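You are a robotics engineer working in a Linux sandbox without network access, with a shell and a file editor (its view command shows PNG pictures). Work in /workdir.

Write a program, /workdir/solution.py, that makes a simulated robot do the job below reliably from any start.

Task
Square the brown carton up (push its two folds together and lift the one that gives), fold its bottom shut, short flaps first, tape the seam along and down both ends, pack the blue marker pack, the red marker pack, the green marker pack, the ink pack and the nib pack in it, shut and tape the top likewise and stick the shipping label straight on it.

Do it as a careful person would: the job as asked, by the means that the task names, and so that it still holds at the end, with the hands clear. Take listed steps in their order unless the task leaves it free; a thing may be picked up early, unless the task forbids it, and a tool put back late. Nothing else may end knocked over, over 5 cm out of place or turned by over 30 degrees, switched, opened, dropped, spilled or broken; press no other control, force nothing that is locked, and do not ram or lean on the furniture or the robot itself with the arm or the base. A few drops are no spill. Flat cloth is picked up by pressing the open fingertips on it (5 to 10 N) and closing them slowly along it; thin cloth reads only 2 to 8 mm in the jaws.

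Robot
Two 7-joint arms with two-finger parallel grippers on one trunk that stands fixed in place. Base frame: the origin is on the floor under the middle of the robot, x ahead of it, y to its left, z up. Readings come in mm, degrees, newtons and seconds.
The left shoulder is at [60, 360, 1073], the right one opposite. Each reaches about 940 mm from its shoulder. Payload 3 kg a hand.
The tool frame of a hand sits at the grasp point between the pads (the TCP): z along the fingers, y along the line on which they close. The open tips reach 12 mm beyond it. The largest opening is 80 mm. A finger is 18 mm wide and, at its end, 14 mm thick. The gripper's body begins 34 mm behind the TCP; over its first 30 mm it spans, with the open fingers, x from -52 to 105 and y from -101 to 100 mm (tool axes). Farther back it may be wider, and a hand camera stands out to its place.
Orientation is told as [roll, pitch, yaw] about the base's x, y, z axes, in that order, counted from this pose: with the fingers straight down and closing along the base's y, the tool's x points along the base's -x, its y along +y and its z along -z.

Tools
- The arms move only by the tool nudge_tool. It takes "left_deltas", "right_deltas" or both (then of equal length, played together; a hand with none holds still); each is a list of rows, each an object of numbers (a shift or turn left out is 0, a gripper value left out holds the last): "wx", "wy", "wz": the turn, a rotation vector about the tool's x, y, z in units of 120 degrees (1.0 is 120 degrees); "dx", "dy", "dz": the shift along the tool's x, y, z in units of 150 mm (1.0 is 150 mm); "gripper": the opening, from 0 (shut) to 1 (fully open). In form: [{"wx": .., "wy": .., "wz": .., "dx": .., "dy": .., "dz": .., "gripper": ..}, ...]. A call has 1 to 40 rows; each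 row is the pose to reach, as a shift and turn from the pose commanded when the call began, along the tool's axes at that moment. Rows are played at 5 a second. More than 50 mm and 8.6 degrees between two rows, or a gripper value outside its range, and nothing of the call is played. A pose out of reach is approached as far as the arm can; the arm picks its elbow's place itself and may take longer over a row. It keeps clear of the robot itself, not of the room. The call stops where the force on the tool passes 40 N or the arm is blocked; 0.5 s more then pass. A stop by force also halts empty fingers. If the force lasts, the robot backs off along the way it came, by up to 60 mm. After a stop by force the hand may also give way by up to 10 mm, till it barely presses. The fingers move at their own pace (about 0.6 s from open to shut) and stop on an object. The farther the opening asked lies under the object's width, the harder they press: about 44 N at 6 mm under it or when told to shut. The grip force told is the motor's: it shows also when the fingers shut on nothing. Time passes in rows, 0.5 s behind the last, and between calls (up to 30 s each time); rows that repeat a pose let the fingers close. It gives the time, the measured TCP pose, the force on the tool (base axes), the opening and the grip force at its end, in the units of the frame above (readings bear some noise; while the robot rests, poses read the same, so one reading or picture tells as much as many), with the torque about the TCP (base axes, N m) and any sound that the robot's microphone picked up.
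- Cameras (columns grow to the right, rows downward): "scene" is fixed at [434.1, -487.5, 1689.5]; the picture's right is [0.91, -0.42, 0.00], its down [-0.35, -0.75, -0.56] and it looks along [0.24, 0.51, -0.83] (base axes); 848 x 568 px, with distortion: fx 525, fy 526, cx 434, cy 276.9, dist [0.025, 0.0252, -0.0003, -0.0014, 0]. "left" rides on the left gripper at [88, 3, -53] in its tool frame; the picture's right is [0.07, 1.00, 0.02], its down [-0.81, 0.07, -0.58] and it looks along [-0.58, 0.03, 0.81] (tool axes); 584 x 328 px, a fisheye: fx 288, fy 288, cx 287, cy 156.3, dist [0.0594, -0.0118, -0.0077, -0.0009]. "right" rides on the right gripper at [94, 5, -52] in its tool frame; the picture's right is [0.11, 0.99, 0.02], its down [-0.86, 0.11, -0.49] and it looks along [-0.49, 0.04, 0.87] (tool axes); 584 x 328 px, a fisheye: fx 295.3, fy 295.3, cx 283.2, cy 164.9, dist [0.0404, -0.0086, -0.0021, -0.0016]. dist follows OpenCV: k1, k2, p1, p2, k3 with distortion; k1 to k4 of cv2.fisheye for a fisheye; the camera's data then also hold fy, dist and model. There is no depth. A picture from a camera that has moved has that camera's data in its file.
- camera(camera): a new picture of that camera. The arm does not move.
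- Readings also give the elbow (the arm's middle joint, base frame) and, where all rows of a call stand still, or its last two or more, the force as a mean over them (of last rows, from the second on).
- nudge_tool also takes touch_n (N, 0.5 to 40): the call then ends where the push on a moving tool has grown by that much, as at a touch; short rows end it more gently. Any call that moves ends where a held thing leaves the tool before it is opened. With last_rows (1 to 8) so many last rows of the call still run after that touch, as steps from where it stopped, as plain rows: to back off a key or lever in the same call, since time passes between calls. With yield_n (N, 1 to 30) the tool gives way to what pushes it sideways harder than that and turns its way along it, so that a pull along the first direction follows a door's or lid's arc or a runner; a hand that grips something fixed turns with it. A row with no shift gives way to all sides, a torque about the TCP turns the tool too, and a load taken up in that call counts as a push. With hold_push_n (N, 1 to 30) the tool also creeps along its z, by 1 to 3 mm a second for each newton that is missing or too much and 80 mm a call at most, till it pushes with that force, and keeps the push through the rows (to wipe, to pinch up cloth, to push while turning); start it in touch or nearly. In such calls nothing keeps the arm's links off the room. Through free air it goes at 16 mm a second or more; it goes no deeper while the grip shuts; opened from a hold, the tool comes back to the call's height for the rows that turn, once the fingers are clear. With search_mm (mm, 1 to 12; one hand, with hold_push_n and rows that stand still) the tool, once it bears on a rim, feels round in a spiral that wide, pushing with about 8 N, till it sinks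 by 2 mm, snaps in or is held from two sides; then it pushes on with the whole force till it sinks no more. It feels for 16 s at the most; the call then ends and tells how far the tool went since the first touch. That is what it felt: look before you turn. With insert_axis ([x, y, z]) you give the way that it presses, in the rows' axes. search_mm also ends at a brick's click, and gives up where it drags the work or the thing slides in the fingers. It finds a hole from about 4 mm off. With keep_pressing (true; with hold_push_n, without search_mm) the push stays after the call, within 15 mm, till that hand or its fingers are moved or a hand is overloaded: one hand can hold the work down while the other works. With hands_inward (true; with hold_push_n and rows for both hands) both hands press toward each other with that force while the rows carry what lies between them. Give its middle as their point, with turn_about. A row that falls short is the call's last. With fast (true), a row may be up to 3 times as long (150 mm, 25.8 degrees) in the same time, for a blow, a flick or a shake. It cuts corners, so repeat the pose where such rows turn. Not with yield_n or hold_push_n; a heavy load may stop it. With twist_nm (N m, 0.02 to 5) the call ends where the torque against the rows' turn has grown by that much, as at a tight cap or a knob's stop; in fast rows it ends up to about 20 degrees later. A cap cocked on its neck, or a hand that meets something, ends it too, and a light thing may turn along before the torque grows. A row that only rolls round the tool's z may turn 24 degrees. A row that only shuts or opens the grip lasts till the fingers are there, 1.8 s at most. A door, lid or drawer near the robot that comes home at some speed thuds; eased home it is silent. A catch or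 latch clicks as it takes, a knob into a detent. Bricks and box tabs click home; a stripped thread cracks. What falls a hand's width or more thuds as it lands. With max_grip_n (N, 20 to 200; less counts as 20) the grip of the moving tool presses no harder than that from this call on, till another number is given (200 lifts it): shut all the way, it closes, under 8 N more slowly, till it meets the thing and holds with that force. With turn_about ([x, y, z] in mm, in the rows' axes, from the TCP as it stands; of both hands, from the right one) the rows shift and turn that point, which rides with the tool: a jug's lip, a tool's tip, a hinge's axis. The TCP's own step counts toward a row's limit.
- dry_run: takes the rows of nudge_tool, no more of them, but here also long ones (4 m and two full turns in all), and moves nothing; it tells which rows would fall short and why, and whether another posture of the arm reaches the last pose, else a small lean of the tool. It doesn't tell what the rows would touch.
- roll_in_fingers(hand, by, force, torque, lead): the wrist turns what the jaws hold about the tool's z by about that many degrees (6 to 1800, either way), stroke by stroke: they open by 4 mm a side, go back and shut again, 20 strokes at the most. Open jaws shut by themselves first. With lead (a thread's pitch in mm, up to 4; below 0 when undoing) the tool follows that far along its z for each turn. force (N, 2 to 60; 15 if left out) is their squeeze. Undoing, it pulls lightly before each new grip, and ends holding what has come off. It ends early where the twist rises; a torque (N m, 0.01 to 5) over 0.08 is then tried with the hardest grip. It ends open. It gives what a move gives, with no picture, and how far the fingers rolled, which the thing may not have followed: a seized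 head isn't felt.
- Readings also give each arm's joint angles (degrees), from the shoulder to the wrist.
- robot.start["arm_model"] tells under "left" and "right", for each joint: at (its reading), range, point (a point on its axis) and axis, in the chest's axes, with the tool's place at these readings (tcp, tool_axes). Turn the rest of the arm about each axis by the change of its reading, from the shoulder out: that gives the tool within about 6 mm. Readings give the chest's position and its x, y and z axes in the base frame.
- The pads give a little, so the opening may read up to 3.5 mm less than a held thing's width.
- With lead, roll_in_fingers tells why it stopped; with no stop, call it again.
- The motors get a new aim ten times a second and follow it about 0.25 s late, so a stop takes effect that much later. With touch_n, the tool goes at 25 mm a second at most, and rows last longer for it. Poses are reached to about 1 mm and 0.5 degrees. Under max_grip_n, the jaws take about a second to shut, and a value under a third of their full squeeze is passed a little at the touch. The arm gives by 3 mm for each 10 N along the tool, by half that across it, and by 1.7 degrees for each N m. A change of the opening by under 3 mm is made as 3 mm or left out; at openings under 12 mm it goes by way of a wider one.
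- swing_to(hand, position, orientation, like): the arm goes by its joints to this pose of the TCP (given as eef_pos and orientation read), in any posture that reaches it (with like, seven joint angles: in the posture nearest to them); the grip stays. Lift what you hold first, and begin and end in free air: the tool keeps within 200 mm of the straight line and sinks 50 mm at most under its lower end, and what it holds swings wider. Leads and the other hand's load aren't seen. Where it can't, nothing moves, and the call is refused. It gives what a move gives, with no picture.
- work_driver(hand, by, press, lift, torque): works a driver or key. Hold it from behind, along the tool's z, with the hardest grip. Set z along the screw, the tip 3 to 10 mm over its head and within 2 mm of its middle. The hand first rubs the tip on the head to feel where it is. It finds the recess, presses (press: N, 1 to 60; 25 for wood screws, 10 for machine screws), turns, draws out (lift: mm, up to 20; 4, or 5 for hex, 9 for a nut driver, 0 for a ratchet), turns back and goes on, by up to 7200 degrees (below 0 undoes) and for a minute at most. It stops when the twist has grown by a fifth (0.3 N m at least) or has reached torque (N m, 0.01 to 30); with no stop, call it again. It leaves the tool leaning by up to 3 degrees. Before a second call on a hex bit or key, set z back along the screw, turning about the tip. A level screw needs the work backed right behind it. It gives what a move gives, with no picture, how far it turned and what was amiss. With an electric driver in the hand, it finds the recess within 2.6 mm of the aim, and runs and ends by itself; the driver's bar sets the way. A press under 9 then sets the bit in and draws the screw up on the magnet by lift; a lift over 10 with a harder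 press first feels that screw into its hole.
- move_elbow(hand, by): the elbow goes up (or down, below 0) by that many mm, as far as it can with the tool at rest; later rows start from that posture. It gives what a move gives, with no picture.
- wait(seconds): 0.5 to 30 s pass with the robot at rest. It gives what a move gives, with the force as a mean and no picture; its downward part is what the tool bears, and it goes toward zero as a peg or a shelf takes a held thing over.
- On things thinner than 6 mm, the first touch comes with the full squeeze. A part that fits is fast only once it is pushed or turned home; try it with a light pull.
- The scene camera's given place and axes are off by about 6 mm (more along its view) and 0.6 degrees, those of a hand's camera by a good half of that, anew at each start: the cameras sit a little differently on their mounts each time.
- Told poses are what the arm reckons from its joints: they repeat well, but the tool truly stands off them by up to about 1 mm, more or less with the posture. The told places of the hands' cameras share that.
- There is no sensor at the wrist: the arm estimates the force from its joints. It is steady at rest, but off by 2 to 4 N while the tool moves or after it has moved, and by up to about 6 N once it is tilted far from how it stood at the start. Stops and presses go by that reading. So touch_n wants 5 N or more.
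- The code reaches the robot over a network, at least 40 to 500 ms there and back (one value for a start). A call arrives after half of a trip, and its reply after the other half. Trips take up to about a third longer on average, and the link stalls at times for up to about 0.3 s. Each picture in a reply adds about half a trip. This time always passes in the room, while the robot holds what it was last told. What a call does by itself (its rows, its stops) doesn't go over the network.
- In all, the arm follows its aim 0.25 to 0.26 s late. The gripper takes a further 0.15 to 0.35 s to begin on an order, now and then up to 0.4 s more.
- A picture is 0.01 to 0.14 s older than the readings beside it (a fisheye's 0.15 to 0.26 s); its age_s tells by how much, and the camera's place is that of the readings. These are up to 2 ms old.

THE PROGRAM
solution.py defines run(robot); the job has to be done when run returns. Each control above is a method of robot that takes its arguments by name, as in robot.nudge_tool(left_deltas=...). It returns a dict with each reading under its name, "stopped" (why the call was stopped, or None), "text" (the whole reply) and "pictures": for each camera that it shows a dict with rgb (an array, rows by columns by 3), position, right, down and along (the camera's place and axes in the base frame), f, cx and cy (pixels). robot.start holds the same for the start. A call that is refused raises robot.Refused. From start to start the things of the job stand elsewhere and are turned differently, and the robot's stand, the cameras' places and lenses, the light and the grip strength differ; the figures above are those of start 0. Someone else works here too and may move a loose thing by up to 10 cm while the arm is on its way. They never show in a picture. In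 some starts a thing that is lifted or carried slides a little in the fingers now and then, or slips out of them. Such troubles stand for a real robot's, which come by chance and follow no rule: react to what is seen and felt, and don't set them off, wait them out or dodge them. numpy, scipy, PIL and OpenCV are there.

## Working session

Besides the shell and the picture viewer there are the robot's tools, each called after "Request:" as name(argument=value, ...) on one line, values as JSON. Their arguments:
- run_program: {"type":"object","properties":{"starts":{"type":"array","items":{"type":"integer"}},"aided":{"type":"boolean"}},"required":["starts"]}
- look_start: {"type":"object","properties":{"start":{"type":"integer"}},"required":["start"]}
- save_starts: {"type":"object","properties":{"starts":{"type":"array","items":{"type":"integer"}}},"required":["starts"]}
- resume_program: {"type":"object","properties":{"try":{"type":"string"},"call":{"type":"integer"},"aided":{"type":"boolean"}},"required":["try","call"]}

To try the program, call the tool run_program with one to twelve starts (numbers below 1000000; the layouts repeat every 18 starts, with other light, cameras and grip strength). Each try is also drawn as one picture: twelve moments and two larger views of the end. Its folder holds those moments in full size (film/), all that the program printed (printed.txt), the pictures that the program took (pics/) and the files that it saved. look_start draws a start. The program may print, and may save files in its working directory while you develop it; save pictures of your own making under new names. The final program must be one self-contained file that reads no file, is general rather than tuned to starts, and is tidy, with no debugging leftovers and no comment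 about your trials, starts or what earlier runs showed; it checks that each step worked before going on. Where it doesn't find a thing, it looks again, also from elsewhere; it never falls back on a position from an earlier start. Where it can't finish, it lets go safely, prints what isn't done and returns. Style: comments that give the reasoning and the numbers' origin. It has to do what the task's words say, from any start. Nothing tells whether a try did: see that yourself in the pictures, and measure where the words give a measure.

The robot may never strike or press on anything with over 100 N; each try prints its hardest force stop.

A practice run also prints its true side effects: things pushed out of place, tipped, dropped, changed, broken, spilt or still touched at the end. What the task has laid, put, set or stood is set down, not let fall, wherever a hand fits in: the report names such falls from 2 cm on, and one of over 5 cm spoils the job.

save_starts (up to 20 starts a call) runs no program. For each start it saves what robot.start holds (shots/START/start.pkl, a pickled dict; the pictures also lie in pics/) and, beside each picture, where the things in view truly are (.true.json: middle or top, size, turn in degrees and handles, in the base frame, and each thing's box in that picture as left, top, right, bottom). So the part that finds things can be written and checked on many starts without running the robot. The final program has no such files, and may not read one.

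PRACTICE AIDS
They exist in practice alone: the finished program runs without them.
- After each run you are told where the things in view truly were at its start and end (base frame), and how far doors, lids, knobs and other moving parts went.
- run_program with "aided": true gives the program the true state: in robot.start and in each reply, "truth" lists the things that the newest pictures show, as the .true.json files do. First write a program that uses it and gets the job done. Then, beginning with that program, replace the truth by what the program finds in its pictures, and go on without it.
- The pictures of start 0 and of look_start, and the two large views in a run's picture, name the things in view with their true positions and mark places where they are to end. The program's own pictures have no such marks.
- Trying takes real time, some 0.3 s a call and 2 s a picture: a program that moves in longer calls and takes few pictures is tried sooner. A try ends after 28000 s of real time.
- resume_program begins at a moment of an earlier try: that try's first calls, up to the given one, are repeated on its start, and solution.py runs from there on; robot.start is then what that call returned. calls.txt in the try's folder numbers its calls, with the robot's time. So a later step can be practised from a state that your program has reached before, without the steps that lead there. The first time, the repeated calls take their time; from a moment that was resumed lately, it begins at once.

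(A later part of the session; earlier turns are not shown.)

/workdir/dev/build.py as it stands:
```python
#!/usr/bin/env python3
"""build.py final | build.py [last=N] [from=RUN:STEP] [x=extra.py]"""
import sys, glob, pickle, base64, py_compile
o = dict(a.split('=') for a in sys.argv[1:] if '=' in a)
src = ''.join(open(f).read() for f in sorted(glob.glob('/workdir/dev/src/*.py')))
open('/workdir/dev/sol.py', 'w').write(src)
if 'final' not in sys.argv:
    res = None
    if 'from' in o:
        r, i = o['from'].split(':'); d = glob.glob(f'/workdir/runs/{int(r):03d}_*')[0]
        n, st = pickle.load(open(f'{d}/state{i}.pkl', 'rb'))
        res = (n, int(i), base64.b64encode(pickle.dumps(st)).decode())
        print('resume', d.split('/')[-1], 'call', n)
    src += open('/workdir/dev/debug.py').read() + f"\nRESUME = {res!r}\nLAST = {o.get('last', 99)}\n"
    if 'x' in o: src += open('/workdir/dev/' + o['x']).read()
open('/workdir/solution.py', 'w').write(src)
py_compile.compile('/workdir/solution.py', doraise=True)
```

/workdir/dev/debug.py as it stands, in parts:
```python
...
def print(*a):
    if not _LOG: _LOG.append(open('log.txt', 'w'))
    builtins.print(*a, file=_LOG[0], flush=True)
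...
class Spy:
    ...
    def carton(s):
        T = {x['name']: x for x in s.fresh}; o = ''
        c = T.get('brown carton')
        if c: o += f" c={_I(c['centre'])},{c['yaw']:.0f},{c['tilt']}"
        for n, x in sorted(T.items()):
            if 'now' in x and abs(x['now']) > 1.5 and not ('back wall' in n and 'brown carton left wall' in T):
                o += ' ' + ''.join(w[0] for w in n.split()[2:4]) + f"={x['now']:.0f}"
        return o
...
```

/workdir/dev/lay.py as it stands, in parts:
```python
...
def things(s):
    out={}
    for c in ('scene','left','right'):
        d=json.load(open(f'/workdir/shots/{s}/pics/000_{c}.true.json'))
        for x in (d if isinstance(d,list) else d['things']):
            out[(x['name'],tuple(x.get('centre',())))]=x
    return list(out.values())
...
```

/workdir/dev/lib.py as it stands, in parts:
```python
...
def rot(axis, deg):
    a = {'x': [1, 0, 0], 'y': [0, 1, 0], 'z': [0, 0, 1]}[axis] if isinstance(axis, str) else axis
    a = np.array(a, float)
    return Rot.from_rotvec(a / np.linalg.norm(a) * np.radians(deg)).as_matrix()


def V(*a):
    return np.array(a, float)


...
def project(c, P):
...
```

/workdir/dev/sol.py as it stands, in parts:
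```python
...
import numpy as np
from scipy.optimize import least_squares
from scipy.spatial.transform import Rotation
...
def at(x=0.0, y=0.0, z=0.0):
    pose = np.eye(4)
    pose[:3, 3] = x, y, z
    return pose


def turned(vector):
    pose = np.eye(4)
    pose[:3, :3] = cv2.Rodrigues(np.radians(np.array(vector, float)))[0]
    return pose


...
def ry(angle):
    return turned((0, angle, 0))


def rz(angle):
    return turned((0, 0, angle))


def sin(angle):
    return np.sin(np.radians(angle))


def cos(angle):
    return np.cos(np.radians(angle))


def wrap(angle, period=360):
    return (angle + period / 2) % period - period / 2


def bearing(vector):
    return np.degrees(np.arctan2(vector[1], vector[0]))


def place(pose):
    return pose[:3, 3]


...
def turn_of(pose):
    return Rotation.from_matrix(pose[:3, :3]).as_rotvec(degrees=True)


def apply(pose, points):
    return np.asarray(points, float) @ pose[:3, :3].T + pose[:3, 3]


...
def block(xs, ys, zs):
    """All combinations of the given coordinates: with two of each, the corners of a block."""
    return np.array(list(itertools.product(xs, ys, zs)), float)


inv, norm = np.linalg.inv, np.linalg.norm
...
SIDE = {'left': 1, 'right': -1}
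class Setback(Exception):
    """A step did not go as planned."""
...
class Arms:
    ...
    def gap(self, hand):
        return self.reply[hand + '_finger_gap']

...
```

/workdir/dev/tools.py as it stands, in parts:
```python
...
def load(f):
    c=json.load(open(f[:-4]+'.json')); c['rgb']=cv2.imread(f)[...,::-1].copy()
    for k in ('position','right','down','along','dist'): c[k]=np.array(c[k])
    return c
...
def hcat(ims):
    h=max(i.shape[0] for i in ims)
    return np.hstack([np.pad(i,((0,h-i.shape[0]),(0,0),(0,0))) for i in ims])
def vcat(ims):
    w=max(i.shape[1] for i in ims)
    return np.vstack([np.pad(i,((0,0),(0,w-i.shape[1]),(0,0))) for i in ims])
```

View /workdir/tmp/m.png

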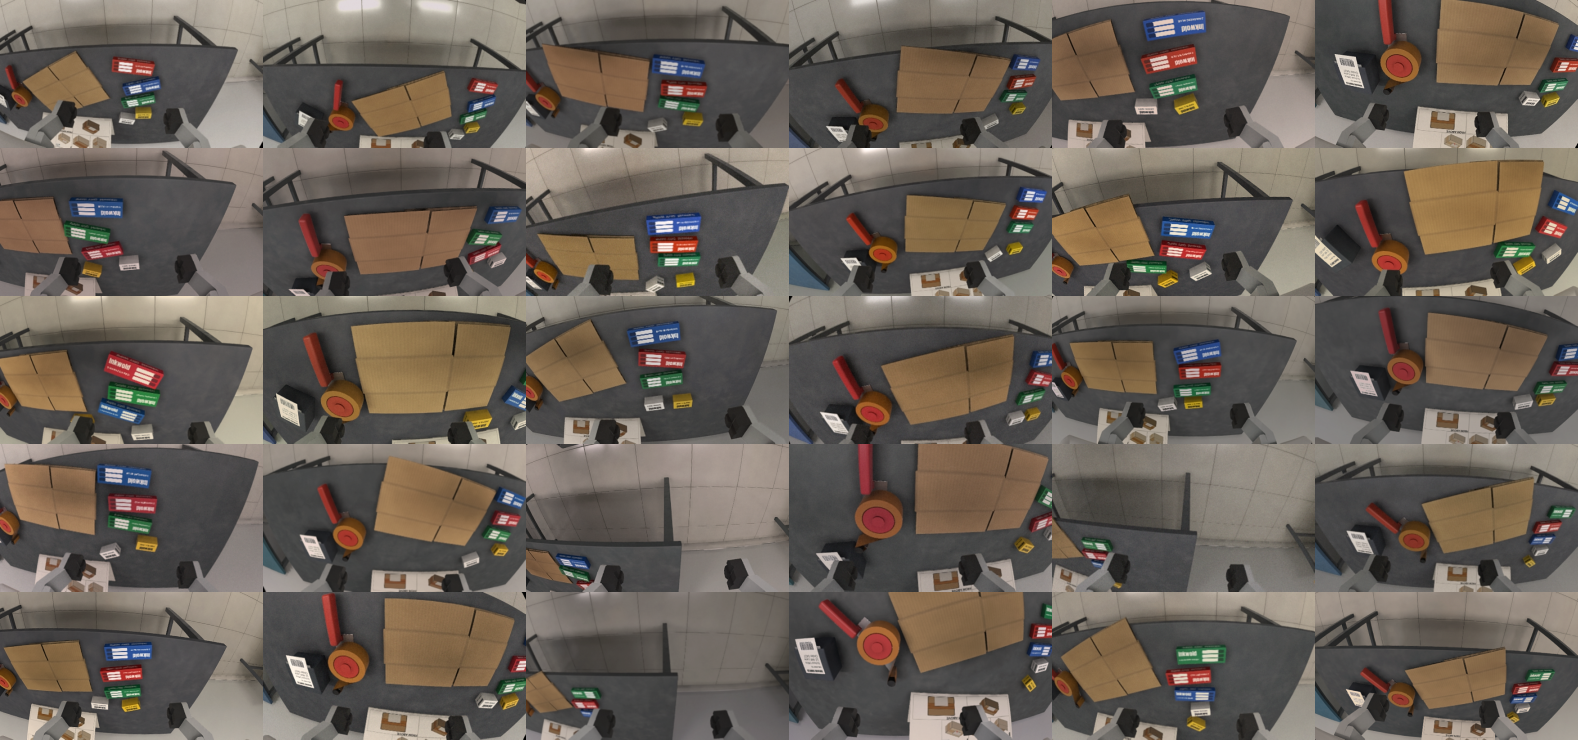

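```bash
cd /workdir && cat > dev/t1.py <<'E'
import sys; sys.path.insert(0,'/workdir/dev')
from tools import *
from lay import things
import os,collections
from builtins import print
S=sorted(int(s) for s in os.listdir('/workdir/shots'))
D=collections.defaultdict(list)
def samp(c,P):
    P=np.array(P,float); uv=project(c,P); ok=(uv>0).all(1)&(uv<(583,245)).all(1)&((P-c['position'])@c['along']>0)
    return c['rgb'][uv[ok,1].round().astype(int),uv[ok,0].round().astype(int)].astype(np.float32),ok.mean()
for s in S:
  T=things(s)
  for h in ('left','right'):
    c=load(f'/workdir/shots/{s}/pics/000_{h}.png')
    px,_=samp(c,[(x,y,740) for x in range(540,950,10) for y in range(-550,550,10)])
    g=np.median(px[(px[:,0]<1.25*px[:,2])],0)
    r=c['rgb'][318:,:].astype(np.float32); f=np.r_[r[:,20:150].reshape(-1,3),r[:,390:520].reshape(-1,3)]; f=f[f.sum(1)>np.percentile(f.sum(1),70)]; f=np.median(f,0)
    W={'none':np.ones(3),'table':g/g.mean(),'finger':f/f.mean()}
    for x in T:
        if 'size' not in x or 'centre' not in x: continue
        R=rot('z',x['yaw']); C=V(*x['centre']); C[2]=x['foot_top_z'][1]; n=x['name']; a,b=x['size'][:2]
        L={n:[(i*a,j*b,0) for i in np.linspace(-.4,.4,15) for j in np.linspace(-.35,.35,7)]}
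        if 'gun' in n: L={'handle':[(i,-17,-16) for i in range(-140,-40,5)],'hub':[(38+25*np.cos(t),10+25*np.sin(t),-4) for t in range(20)],'roll':[(38+45*np.cos(t),10+45*np.sin(t),-5) for t in range(20)]}
        for n,Q in L.items():
            px,ok=samp(c,C+np.array(Q)@R.T)
            if ok<.9: continue
            for k,w in W.items():
                hsv=cv2.cvtColor((px/w/g.mean()).astype(np.float32)[None],cv2.COLOR_RGB2HSV)[0]; hsv[:,0]=(hsv[:,0]+60)%360-60
                m=n
                if n in('marker pack','ink pack'): hsv=hsv[hsv[:,1]>np.percentile(hsv[:,1],55)]
                if n in('nib pack','shipping label'): hsv=hsv[hsv[:,2]>=np.percentile(hsv[:,2],50)]
                v=np.median(hsv,0)
                if n=='marker pack': m='red' if v[0]<60 else 'green' if v[0]<185 else 'blue'
                D[m,k].append(v*(1,100,100))
    for k,w in W.items(): D['table',k].append(cv2.cvtColor((g/w/g.mean()).astype(np.float32)[None,None],cv2.COLOR_RGB2HSV)[0,0]*(1,100,100))
for m in sorted({m for m,k in D}):
    print(m[:12].ljust(12),*[k[0]+': '+' '.join(f'{a:.0f}..{b:.0f}' for a,b in zip(np.min(D[m,k],0),np.max(D[m,k],0)))+' |' for k in ('none','table','finger')])
E
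python3 dev/t1.py
```

```text
blue         n: 214..225 47..78 158..279 | t: 214..224 44..72 158..276 | f: 215..225 48..77 164..289 |
brown carton n: 20..45 26..56 138..260 | t: 25..35 41..54 146..272 | f: 26..36 33..53 141..266 |
green        n: 128..159 42..69 118..194 | t: 131..146 40..65 120..195 | f: 136..152 43..68 121..192 |
handle       n: -4..10 52..81 158..275 | t: -3..10 57..81 174..286 | f: -7..9 54..80 171..271 |
hub          n: -7..11 61..81 180..259 | t: -5..11 62..81 185..270 | f: -6..11 60..80 179..256 |
ink pack     n: 40..55 61..84 183..285 | t: 41..49 64..83 179..278 | f: 44..51 62..82 169..267 |
label feeder n: 15..15 3..3 308..308 | t: 25..25 9..9 320..320 | f: 151..151 1..1 305..305 |
nib pack     n: -12..210 2..11 282..423 | t: 13..49 5..11 280..427 | f: 9..284 1..4 273..414 |
red          n: -8..14 48..78 161..295 | t: -5..11 54..79 169..322 | f: -7..11 50..77 162..301 |
roll         n: 24..34 59..77 177..255 | t: 23..32 63..76 182..266 | f: 25..33 57..75 177..252 |
shipping lab n: 5..240 1..13 260..374 | t: -10..40 8..19 260..378 | f: -37..211 1..10 254..378 |
table        n: 0..320 1..27 100..115 | t: 0..340 0..0 100..100 | f: 36..242 4..18 102..111 |
```

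```bash
cd /workdir && cat > dev/src/15_models.py <<'E'


# ------------------------------------------------------------------------- sizes of the things

# The erected carton. Its frame stands on the table under its middle; x runs along the seam.
HALF_L, HALF_W, CARD, FLAP = 112.0, 77.0, 3.5, 74.0  # half length and width to the card's middle
TUBE = 251.0                                          # from flap tips to flap tips
FOLD = 185.0                                          # the flat carton, middle to either fold

# The tape gun as it lies on its side: x toward its nose, z up, origin under its middle.
HUB = np.array([(38.5 + 36 * cos(a), 10.5 + 36 * sin(a), 54) for a in range(0, 360, 15)])
HANDLE = block((-154, -30), (-29, -5), (15, 43))
GUN = [block((-14, 91), (-42, 63), (0, 58)), block((91, 154), (-63, -10), (0, 55)), block((-154, -14), (-29, -5), (0, 43))]

# The label's frame lies in its middle; its end toward -x sticks out of the feeder.
LABEL = block((-57, 57), (-38, 38), (0,))
FEEDER = block((-33, 87), (-60, 60), (-75, 0))

# Each pack's colour and nominal size; the true size, some percent off, is measured.
PACKS = {'blue marker pack': ('blue', (150, 53, 22)), 'red marker pack': ('red', (150, 53, 22)),
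         'green marker pack': ('green', (150, 53, 22)), 'ink pack': ('yellow', (76, 43, 41)),
         'nib pack': ('white', (76, 43, 41))}


def brick(length, width, height):
    return block((-length / 2, length / 2), (-width / 2, width / 2), (0, height))


FLAT = brick(TUBE, 2 * FOLD, 9)
E
cat > dev/src/30_vision.py <<'E'


# -------------------------------------------------------------------------------------- vision

# Middle and half width of the hue, and the saturation of an edge pixel that is half table.
HUES = {'brown': (29, 16, 0.27), 'red': (0, 18, 0.42), 'green': (138, 35, 0.27),
        'blue': (219, 30, 0.33), 'yellow': (50, 13, 0.5)}


def camera_pose(picture):
    pose = at(*picture['position'])
    axes = np.column_stack([picture[key] for key in ('right', 'down', 'along')])
    pose[:3, :3] = Rotation.from_matrix(axes).as_matrix()
    return pose


def ramp(value, width):
    return np.clip(0.5 + value / width, 0, 1).astype(np.float32)


def filled(shape, outlines):
    """A mask with the convex hull of each set of picture points filled in."""
    mask = np.zeros(shape, np.uint8)
    for points in outlines:
        cv2.fillConvexPoly(mask, cv2.convexHull(np.round(points * 16).astype(np.int32)), 1, shift=4)
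    return mask


def sheet(xs, ys, z):
    """A level grid of points, x along its columns and y along its rows."""
    return np.dstack(np.broadcast_arrays(*np.meshgrid(xs, ys), float(z)))


class View:
    """One picture of a hand's fisheye camera."""

    def __init__(self, hand, picture, tool, gap):
        self.hand, self.rgb, self.pose = hand, picture['rgb'].astype(np.float32), camera_pose(picture)
        self.lens = np.array([[picture['f'], 0, picture['cx']], [0, picture['fy'], picture['cy']], [0, 0, 1]])
        self.dist = np.array(picture['dist'], float)
        fingers = [np.vstack([block((-12, 12), (s * (gap / 2 - 5), s * (gap / 2 + 20)), (16,)),
                              block((-16, 16), (s * (gap / 2 - 5), s * (gap / 2 + 40)), (-25,))]) for s in (1, -1)]
        self.clear = 1 - filled(self.rgb.shape[:2], [self.pixels(apply(tool, f)) for f in fingers]).astype(np.float32)

    def pixels(self, points):
        x, y, z = np.moveaxis(apply(inv(self.pose), points), -1, 0)
        off = np.hypot(x, y) + 1e-9
        angle = np.arctan2(off, z)
        scale = angle * np.polyval(np.r_[self.dist[::-1], 1], np.minimum(angle, 1.3) ** 2) / off
        return np.stack([x * scale, y * scale], -1) * np.diag(self.lens)[:2] + self.lens[:2, 2]

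    def sample(self, layer, points):
        return cv2.remap(layer, self.pixels(points).astype(np.float32), None, cv2.INTER_LINEAR)

    def balance(self, table):
        """Scales the colours so that the grey table top reads 1: that takes out light and colour cast."""
        ground = sheet(range(540, 950, 10), range(-550, 550, 10), table)
        seen = self.sample(self.rgb, ground)[self.sample(self.clear, ground) > 0.99]
        grey = seen[seen[:, 0] < 1.25 * seen[:, 2]]
        self.rgb = self.rgb / np.median(grey if len(grey) > 50 else self.rgb.reshape(-1, 3), axis=0)

    def evidence(self, colour):
        """+1 where the picture has this colour, -1 where it has not, 0 behind the hand's own fingers."""
        hue, saturation, value = cv2.split(cv2.cvtColor(cv2.GaussianBlur(self.rgb, (0, 0), 0.6), cv2.COLOR_RGB2HSV))
        if colour == 'white':
            mask = ramp(value - 1.7, 0.8) * ramp(0.28 - saturation, 0.1)
        else:
            middle, width, least = HUES[colour]
            mask = ramp(saturation - least, 0.25) * ramp(width - abs(wrap(hue - middle)), 6)
        # Print is enclosed by the thing's own colour, so small holes are filled.
        outlines, nesting = cv2.findContours((mask > 0.5).astype(np.uint8), cv2.RETR_CCOMP, cv2.CHAIN_APPROX_SIMPLE)
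        for n, outline in enumerate(outlines):
            if nesting[0, n, 3] >= 0 and colour != 'brown':
                cv2.drawContours(mask, [outline], 0, 1, cv2.FILLED)
        return (2 * mask - 1) * self.clear


def from_above(views, colour, points):
    """The mean evidence of the views at these points."""
    seen = sum(view.sample(view.clear, points) for view in views)
    return sum(view.sample(view.evidence(colour), points) for view in views) / np.maximum(seen, 1)


def search(views, colour, parts, floor, xs, ys, yaws):
    """Slides the thing's plan over the views. The best pose has the colour inside and none around."""
    cell = 3
    xs, ys = np.arange(*xs, cell), np.arange(*ys, cell)
    plan = from_above(views, colour, sheet(xs, ys, floor + np.vstack(parts)[:, 2].mean()))
    half = int(norm(np.vstack(parts)[:, :2], axis=1).max() / cell) + 8
    found = []
    for angle in yaws:
        inside = filled((2 * half + 1,) * 2, [apply(rz(angle), part)[:, :2] / cell + half for part in parts])
        around = cv2.dilate(inside, None, iterations=7) - cv2.dilate(inside, None, iterations=2)
        match = cv2.filter2D(plan, -1, inside / inside.sum() - around / around.sum())
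        _, best, _, (column, row) = cv2.minMaxLoc(match)
        found.append((best, xs[column], ys[row], angle))
    return max(found)[1:]


def fit(views, colour, shape, guess, spread):
    """Varies shape's arguments until its outline covers the most of the colour and the least else.
    shape gives convex parts in the base frame; spread is the first step of each argument.
    Returns the arguments and the mean evidence within the outline (1 is a full match)."""
    points = np.vstack(shape(*guess))
    middle = (points.min(0) + points.max(0)) / 2
    reach = norm(points - middle, axis=1).max() + 4 * max(spread)
    crops = []
    for view in views:  # redrawn as by a pinhole camera aimed at the thing, so straight edges stay straight
        ray = middle - place(view.pose)
        camera = at(*place(view.pose)) @ rz(bearing(ray)) @ ry(np.degrees(np.arccos(ray[2] / norm(ray)))) @ rz(20)
        half = int(500 * min(reach / norm(ray), 0.8))
        grid = np.arange(-half, half + 1)
        crop = view.sample(view.evidence(colour), apply(camera, sheet(grid, grid, 500)))
        if crop.any():
            crops.append((inv(camera), half, crop))

    def covered(steps):
        parts = shape(*guess + steps * spread)
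        for to_camera, half, crop in crops:
            outlines = [500 * p[:, :2] / p[:, 2:] + half for p in (apply(to_camera, part) for part in parts)]
            yield crop[filled(crop.shape, outlines).view(bool)]

    steps = np.zeros(len(guess))
    for size in (1, -0.5, 0.2):
        simplex = np.vstack([steps, steps + size * np.eye(len(steps))])
        steps = minimize(lambda s: -sum(float(c.sum()) for c in covered(s)), steps, method='Nelder-Mead',
                         options={'initial_simplex': simplex, 'xatol': abs(size) / 12, 'fatol': np.inf}).x
    inside = np.concatenate([[0], *covered(steps)])
    return guess + steps * spread, inside.sum() / max(np.count_nonzero(inside), 200)


def mount_errors(views, height):
    """The cameras sit a few mm off their told places. Rays to the same detail from several views
    have to meet; this gives the shift and turn of each camera that makes them do so."""
    ground = sheet(range(450, 1100), range(-600, 600), height)
    sift, details = cv2.SIFT_create(contrastThreshold=0.02, enable_precise_upscale=True), []
    for view in views:
        grey = np.clip(110 * np.sqrt(view.sample(view.rgb, ground).mean(2)), 0, 255).astype(np.uint8)
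        usable = cv2.erode((view.sample(view.clear, ground) > 0.99).astype(np.uint8), None, iterations=12)
        spots, looks = sift.detectAndCompute(grey, usable)
        details.append((np.array([(*spot.pt, 0) for spot in spots]).reshape(-1, 3) + ground[0, 0], looks))
    pairs = []
    for (i, (here, a)), (j, (there, b)) in itertools.combinations(enumerate(details), 2):
        if min(len(here), len(there)) > 1:
            pairs += [(i, j, *here[m.queryIdx], *there[m.trainIdx]) for m, other in cv2.BFMatcher().knnMatch(a, b, k=2)
                      if m.distance < 0.75 * other.distance and norm(here[m.queryIdx] - there[m.trainIdx]) < 90]
    if len(pairs) < 60:
        raise Setback('too few details to check the cameras by')
    pairs = np.array(pairs)

    def errors(x):
        return {hand: at(*x[6 * n:6 * n + 3] * 3) @ turned(x[6 * n + 3:6 * n + 6] * 0.35) for n, hand in enumerate(SIDE)}

    def misses(x):
        error = errors(x)
        change = np.array([view.pose @ error[view.hand] @ inv(view.pose) for view in views])
        eyes, rays = np.array([place(view.pose) for view in views]), []
        for index, points in ((pairs[:, 0].astype(int), pairs[:, 2:5]), (pairs[:, 1].astype(int), pairs[:, 5:])):
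            rays += [np.einsum('nij,nj->ni', change[index, :3, :3], p) + change[index, :3, 3] for p in (eyes[index], points)]
        across = np.cross(rays[1] - rays[0], rays[3] - rays[2])
        # x itself is in units of the told error, which keeps what the views leave open near zero
        return np.r_[np.sum((rays[2] - rays[0]) * across, 1) / norm(across, axis=1), 0.7 * x]

    return errors(least_squares(misses, np.zeros(12), loss='soft_l1', f_scale=0.5).x)


class Eyes:
    def __init__(self, robot, arms):
        self.robot, self.arms = robot, arms
        self.mount = {hand: inv(arms.pose(hand)) @ camera_pose(robot.start['pictures'][hand]) for hand in SIDE}
        self.error = {hand: at() for hand in SIDE}

    def viewpoint(self, hand, attitude, target, distance):
        """The hand's pose, turned as given, from which its camera looks at target."""
        return at(*target - apply(attitude @ self.mount[hand], (0, 0, distance))) @ attitude

    def shoot(self, hand, table):
        view = View(hand, self.robot.camera(camera=hand)['pictures'][hand], self.arms.pose(hand), self.arms.gap(hand))
        view.pose = view.pose @ self.error[hand]
        view.balance(table)
        return view
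E
sed -i 's/from scipy.optimize import least_squares/from scipy.optimize import least_squares, minimize/' dev/src/10_geometry.py
cat > dev/off.py <<'E'
"""offline helpers: views of a run"""
import sys; sys.path.insert(0,'/workdir/dev')
from sol import *
import pickle, glob, json, time
from tools import hcat, vcat
np.set_printoptions(precision=1, suppress=True, linewidth=200)
def rundir(r): return glob.glob(f'/workdir/runs/{int(r):03d}_*')[0]
def shots(r):
    out=[]
    with open(rundir(r)+'/shots.pkl','rb') as f:
        while True:
            try: out.append(pickle.load(f))
            except EOFError: return out
def state(r,i=None):
    fs=sorted(glob.glob(rundir(r)+'/state*.pkl'),key=lambda f:int(f.split('state')[-1][:-4]))
    return pickle.load(open(fs[-1] if i is None else rundir(r)+f'/state{i}.pkl','rb'))[1]
def mkview(s,st,table=None,raw=False):
    p=dict(s['pic']); p['rgb']=cv2.imdecode(p['png'],1); h=s['hand']
    v=View(h,p,camera_pose(p)@inv(st['eyes']['mount'][h]),s['gap'])
    if not raw: v.pose=v.pose@st['eyes']['error'][h]
    v.balance(table or st['job']['table']); v.s=s
    return v
def show(v,parts=(),col=(0,255,255),s=1):
    im=np.clip(v.rgb[...,::-1]*70,0,255).astype(np.uint8); im=cv2.resize(im,None,fx=s,fy=s,interpolation=cv2.INTER_CUBIC if s>1 else cv2.INTER_AREA)
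    for p in parts:
        q=apply(inv(v.pose),p); h=cv2.convexHull((q[:,:2]/q[:,2:]).astype(np.float32),returnPoints=False)[:,0]
        P=np.vstack([np.linspace(p[a],p[b],12) for a,b in zip(h,np.roll(h,-1))])
        cv2.polylines(im,[np.round(((v.pixels(P)+.5)*s-.5)*16).astype(np.int32)],True,col,1,cv2.LINE_AA,4)
    return im
def ev(v,c,s=1): return cv2.resize(cv2.cvtColor(((v.evidence(c)+1)*127).astype(np.uint8),cv2.COLOR_GRAY2BGR),None,fx=s,fy=s,interpolation=cv2.INTER_AREA)
def out(ims,cols): cv2.imwrite('/workdir/tmp/m.png',vcat([hcat(ims[i:i+cols]) for i in range(0,len(ims),cols)]))
E
cat > dev/t1.py <<'E'
from off import *
S=shots(49); st=state(49); V=[mkview(s,st,740,True) for s in S]
t=time.time(); E=mount_errors(V,755); print(time.time()-t,[(place(e),turn_of(e)*10) for e in E.values()])
for sub in ([0,1,2,3,4,5],[2,3,4,5,6,7],[0,1,4,5,6,7]): print([(place(e),turn_of(e)*10) for e in mount_errors([V[i] for i in sub],755).values()])
for cal in (0,1):
    if cal:
        for v in V: v.pose=v.pose@E[v.hand]
    t=time.time(); parts=[]
    g=search(V,'brown',[FLAT],740,(400,1000),(-400,450),range(-45,46,5))
    a,q=fit(V,'brown',lambda x,y,w,z:[apply(at(x,y,z)@rz(w),FLAT)],np.r_[g,740],np.array([8,8,3,8])); print('flat',g,a,q,apply(at(a[0],a[1])@rz(a[2]),(0,75,0)),time.time()-t); z=a[3]
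    parts+=[apply(at(a[0],a[1],z)@rz(a[2]),FLAT)]
    for n,(c,size) in PACKS.items():
        t=time.time(); g=search(V,c,[brick(*size)],z,(480,1000),(50,650),range(0,180,10))
        sh=lambda x,y,w,s:[apply(at(x,y,z)@rz(w),brick(*size)*s)]
        a,q=fit(V[::2],c,sh,np.r_[g,1],np.array([5,5,5,.04])); print(n,a,a[3]*size[0],q,time.time()-t); parts+=sh(*a)
    g=search(V,'red',[HUB,HANDLE],z,(450,1000),(-600,0),range(-60,61,5)); sh=lambda x,y,w:[apply(at(x,y,z)@rz(w),p) for p in(HUB,HANDLE)]
    a,q=fit(V,'red',sh,np.r_[g],np.array([5,5,3])); print('gun',a,q); parts+=sh(*a)
    g=search(V,'white',[LABEL],z+75,(550,1000),(-650,-150),range(-60,61,5)); sh=lambda x,y,w,h:[apply(at(x,y,z+h)@rz(w),LABEL)]
    a,q=fit(V,'white',sh,np.r_[g,75],np.array([5,5,3,3])); print('label',a,q); parts+=sh(*a)
out([show(V[6],parts,s=1.3),show(V[7],parts,s=1.3),ev(V[6],'white',.65),ev(V[0],'green',.65)],2)
E
dev/build.py; python3 dev/t1.py
```

```text
1.462592601776123 [(array([0.4, 0.9, 3.3]), array([-5.7,  3.2, -0.5])), (array([-1.9,  4.5,  7.4]), array([-2.4,  2.6, -5.3]))]
[(array([ 1.6,  3.4, -0.1]), array([-4.4,  1.2,  2.1])), (array([-3.3,  3.3,  5.8]), array([-4.2,  3.7, -3.8]))]
[(array([-4.5, -0.5, 31.6]), array([ -8.9,  10.9, -18.6])), (array([-1.9, 33.5, 33.4]), array([-19.3,  13.3, -42.9]))]
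[(array([-4.1,  0.2,  5.3]), array([-8.2,  9.3, -3.3])), (array([0.6, 5.6, 4.5]), array([-1.7, -1. , -4.8]))]
flat (np.int64(694), np.int64(-4), -5) [691.1  -6.4  -2.  744.7] 0.9364869797889835 [693.7  68.5   0. ] 0.41860532760620117
blue marker pack [609.  302.6  86.3   0.9] 140.61482851237534 0.6587484007046605 0.11862421035766602
red marker pack [795.8 297.8 104.1   1. ] 145.03534270391873 0.8845316971541329 0.10721659660339355
green marker pack [702.6 259.2  74.9   1. ] 144.23459261585347 0.7574751413249968 0.11167550086975098
ink pack [906.9 239.2  66.    1. ] 72.26559315514847 0.8557027388365336 0.0885004997253418
nib pack [863.7 397.1  96.7   0.8] 62.03913101818579 0.7595214269898566 0.08137202262878418
gun [ 687.7 -284.5   -8.4] 0.8508744339734419
label [ 872.  -449.6    5.3   67.9] 0.9240346176208154
flat (np.int64(694), np.int64(-7), 0) [693.2  -7.   -2.1 748.2] 0.9314400038175573 [695.9  68.    0. ] 0.4398045539855957
blue marker pack [613.3 302.3  86.3   0.9] 140.64427471471123 0.676524370298707 0.12237000465393066
red marker pack [797.  294.7 104.5   1. ] 142.55151538026828 0.9491011038733673 0.107330322265625
green marker pack [705.4 257.7  74.8   0.9] 141.741064521614 0.820039082084602 0.11091375350952148
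ink pack [907.2 237.1  66.9   0.9] 71.35695594306617 0.9408359876444141 0.09130024909973145
nib pack [860.9 394.6  96.5   0.9] 65.93219731906267 0.6591438999103081 0.08837366104125977
gun [ 689.  -281.5   -7.9] 0.848719621124924
label [ 864.9 -433.7    4.9   78.6] 0.8648660790499847
```

View /workdir/tmp/m.png

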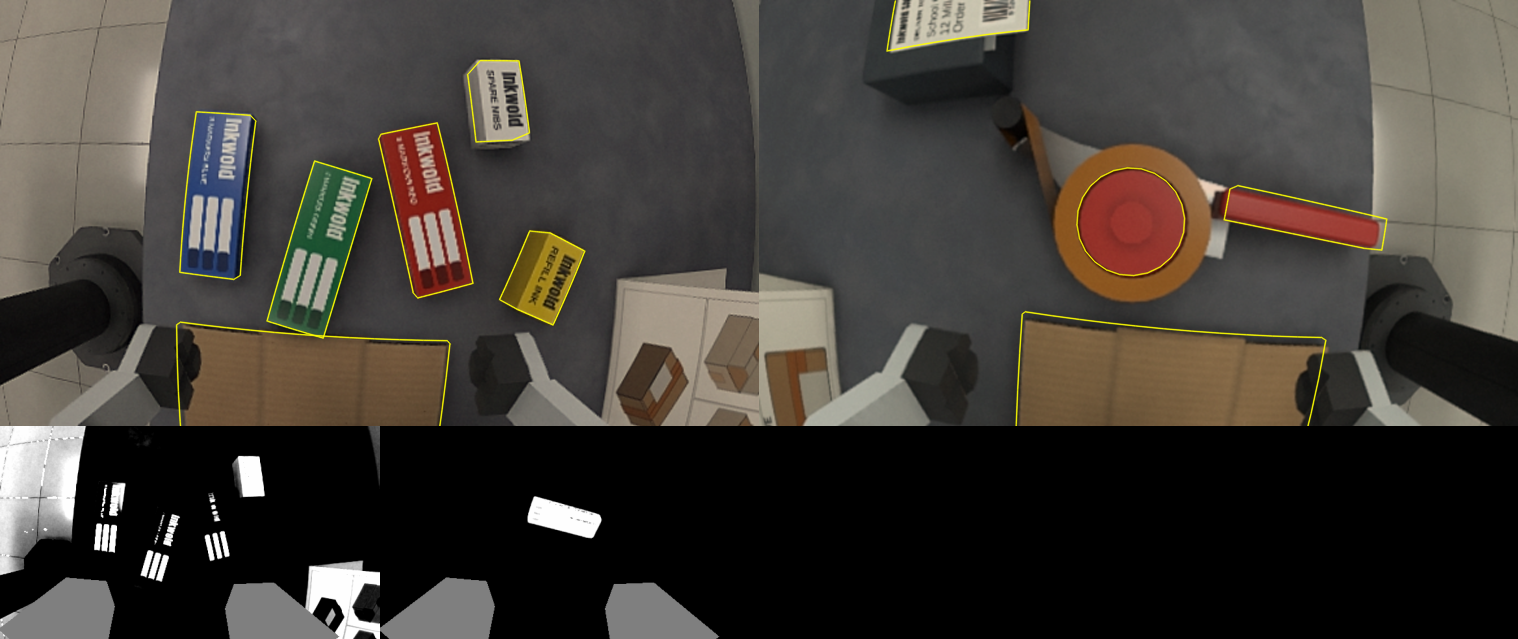

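```bash
cd /workdir && cat > dev/t1.py <<'E'
from off import *
import sol, collections
S=shots(49); st=state(49); V=[mkview(s,st,740,True) for s in S]
keep={}
def ls(f,x0,**k):
    keep['f']=f; x=x0
    for sc in (4,1.5,.7): r=least_squares(lambda x:np.r_[(lambda m:m/np.sqrt(1+(m/sc)**2))(f(x)[:-12]),.5*x],x); x=r.x
    m=f(x)[:-12]; print(len(m),(abs(m)<1).sum(),np.median(abs(m)),'sd',np.sqrt(np.diag(inv(r.jac.T@r.jac)))*.5*np.array([3,3,3,3.5,3.5,3.5]*2)); keep['m']=m
    return r
sol.least_squares=ls
for sub in ([0,1,2,3,4,5],[2,3,4,5,6,7],[0,1,4,5,6,7],range(8)): print([(place(e),turn_of(e)*10) for e in mount_errors([V[i] for i in sub],755).values()])
P=[c.cell_contents for c in keep['f'].__closure__ if isinstance(c.cell_contents,np.ndarray)][0]
ok=abs(keep['m'])<1; M=np.zeros((8,8),int)
for i,j in P[ok,:2].astype(int): M[i,j]+=1
print(M)
g=sheet(range(450,1100),range(-600,600),744); ims=[]
for v in (V[1],V[3],V[5],V[7]):
    a=np.log(v.sample(v.rgb,g).mean(2)+.1); a=cv2.GaussianBlur(a,(0,0),2)-cv2.GaussianBlur(a,(0,0),10)
    ims.append(cv2.resize(cv2.cvtColor(np.clip(128+a*2500,0,255).astype(np.uint8),cv2.COLOR_GRAY2BGR)[:800],None,fx=.5,fy=.5,interpolation=cv2.INTER_AREA))
out(ims,4)
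E
python3 dev/t1.py
```

```text
299 194 0.42667898107113744 sd [0.5 1.3 1.8 0.5 0.7 0.8 0.6 1.4 1.8 1.  0.6 0.8]
[(array([ 0.5,  2.4, -1.2]), array([-3.8,  3.1, -0.4])), (array([0. , 2.9, 4.4]), array([-2.5,  0.5, -2.3]))]
257 172 0.41175883522631895 sd [0.4 0.5 0.8 0.8 0.5 0.5 0.7 0.9 1.2 0.8 1.  1. ]
[(array([0.8, 1.8, 2. ]), array([-3.2,  2.5, -0.5])), (array([-2.2,  1.9,  4.3]), array([-1.5,  2.6, -1.7]))]
268 181 0.4536701208996221 sd [0.5 0.5 0.6 0.8 0.7 0.5 0.8 0.9 1.1 0.8 1.1 0.9]
[(array([-0.4,  2.1, -0.2]), array([-2.7,  4.3,  0.4])), (array([-0.1, -0.3,  6.6]), array([-3.5, -0.9, -0.4]))]
541 350 0.46461158700843314 sd [0.3 0.3 0.4 0.5 0.5 0.4 0.4 0.6 0.7 0.6 0.5 0.5]
[(array([0.6, 1.5, 0.6]), array([-3.8,  2.8,  0.2])), (array([-1.3,  2.5,  5.9]), array([-2. ,  1.5, -2.8]))]
[[ 0 10 69  3 43  2 36  0]
 [ 0  0  4  7  2  3  0  0]
 [ 0  0  0  4 41  2 39  0]
 [ 0  0  0  0  0  2  0  1]
 [ 0  0  0  0  0  1 67  0]
 [ 0  0  0  0  0  0  0 14]
 [ 0  0  0  0  0  0  0  0]
 [ 0  0  0  0  0  0  0  0]]
```

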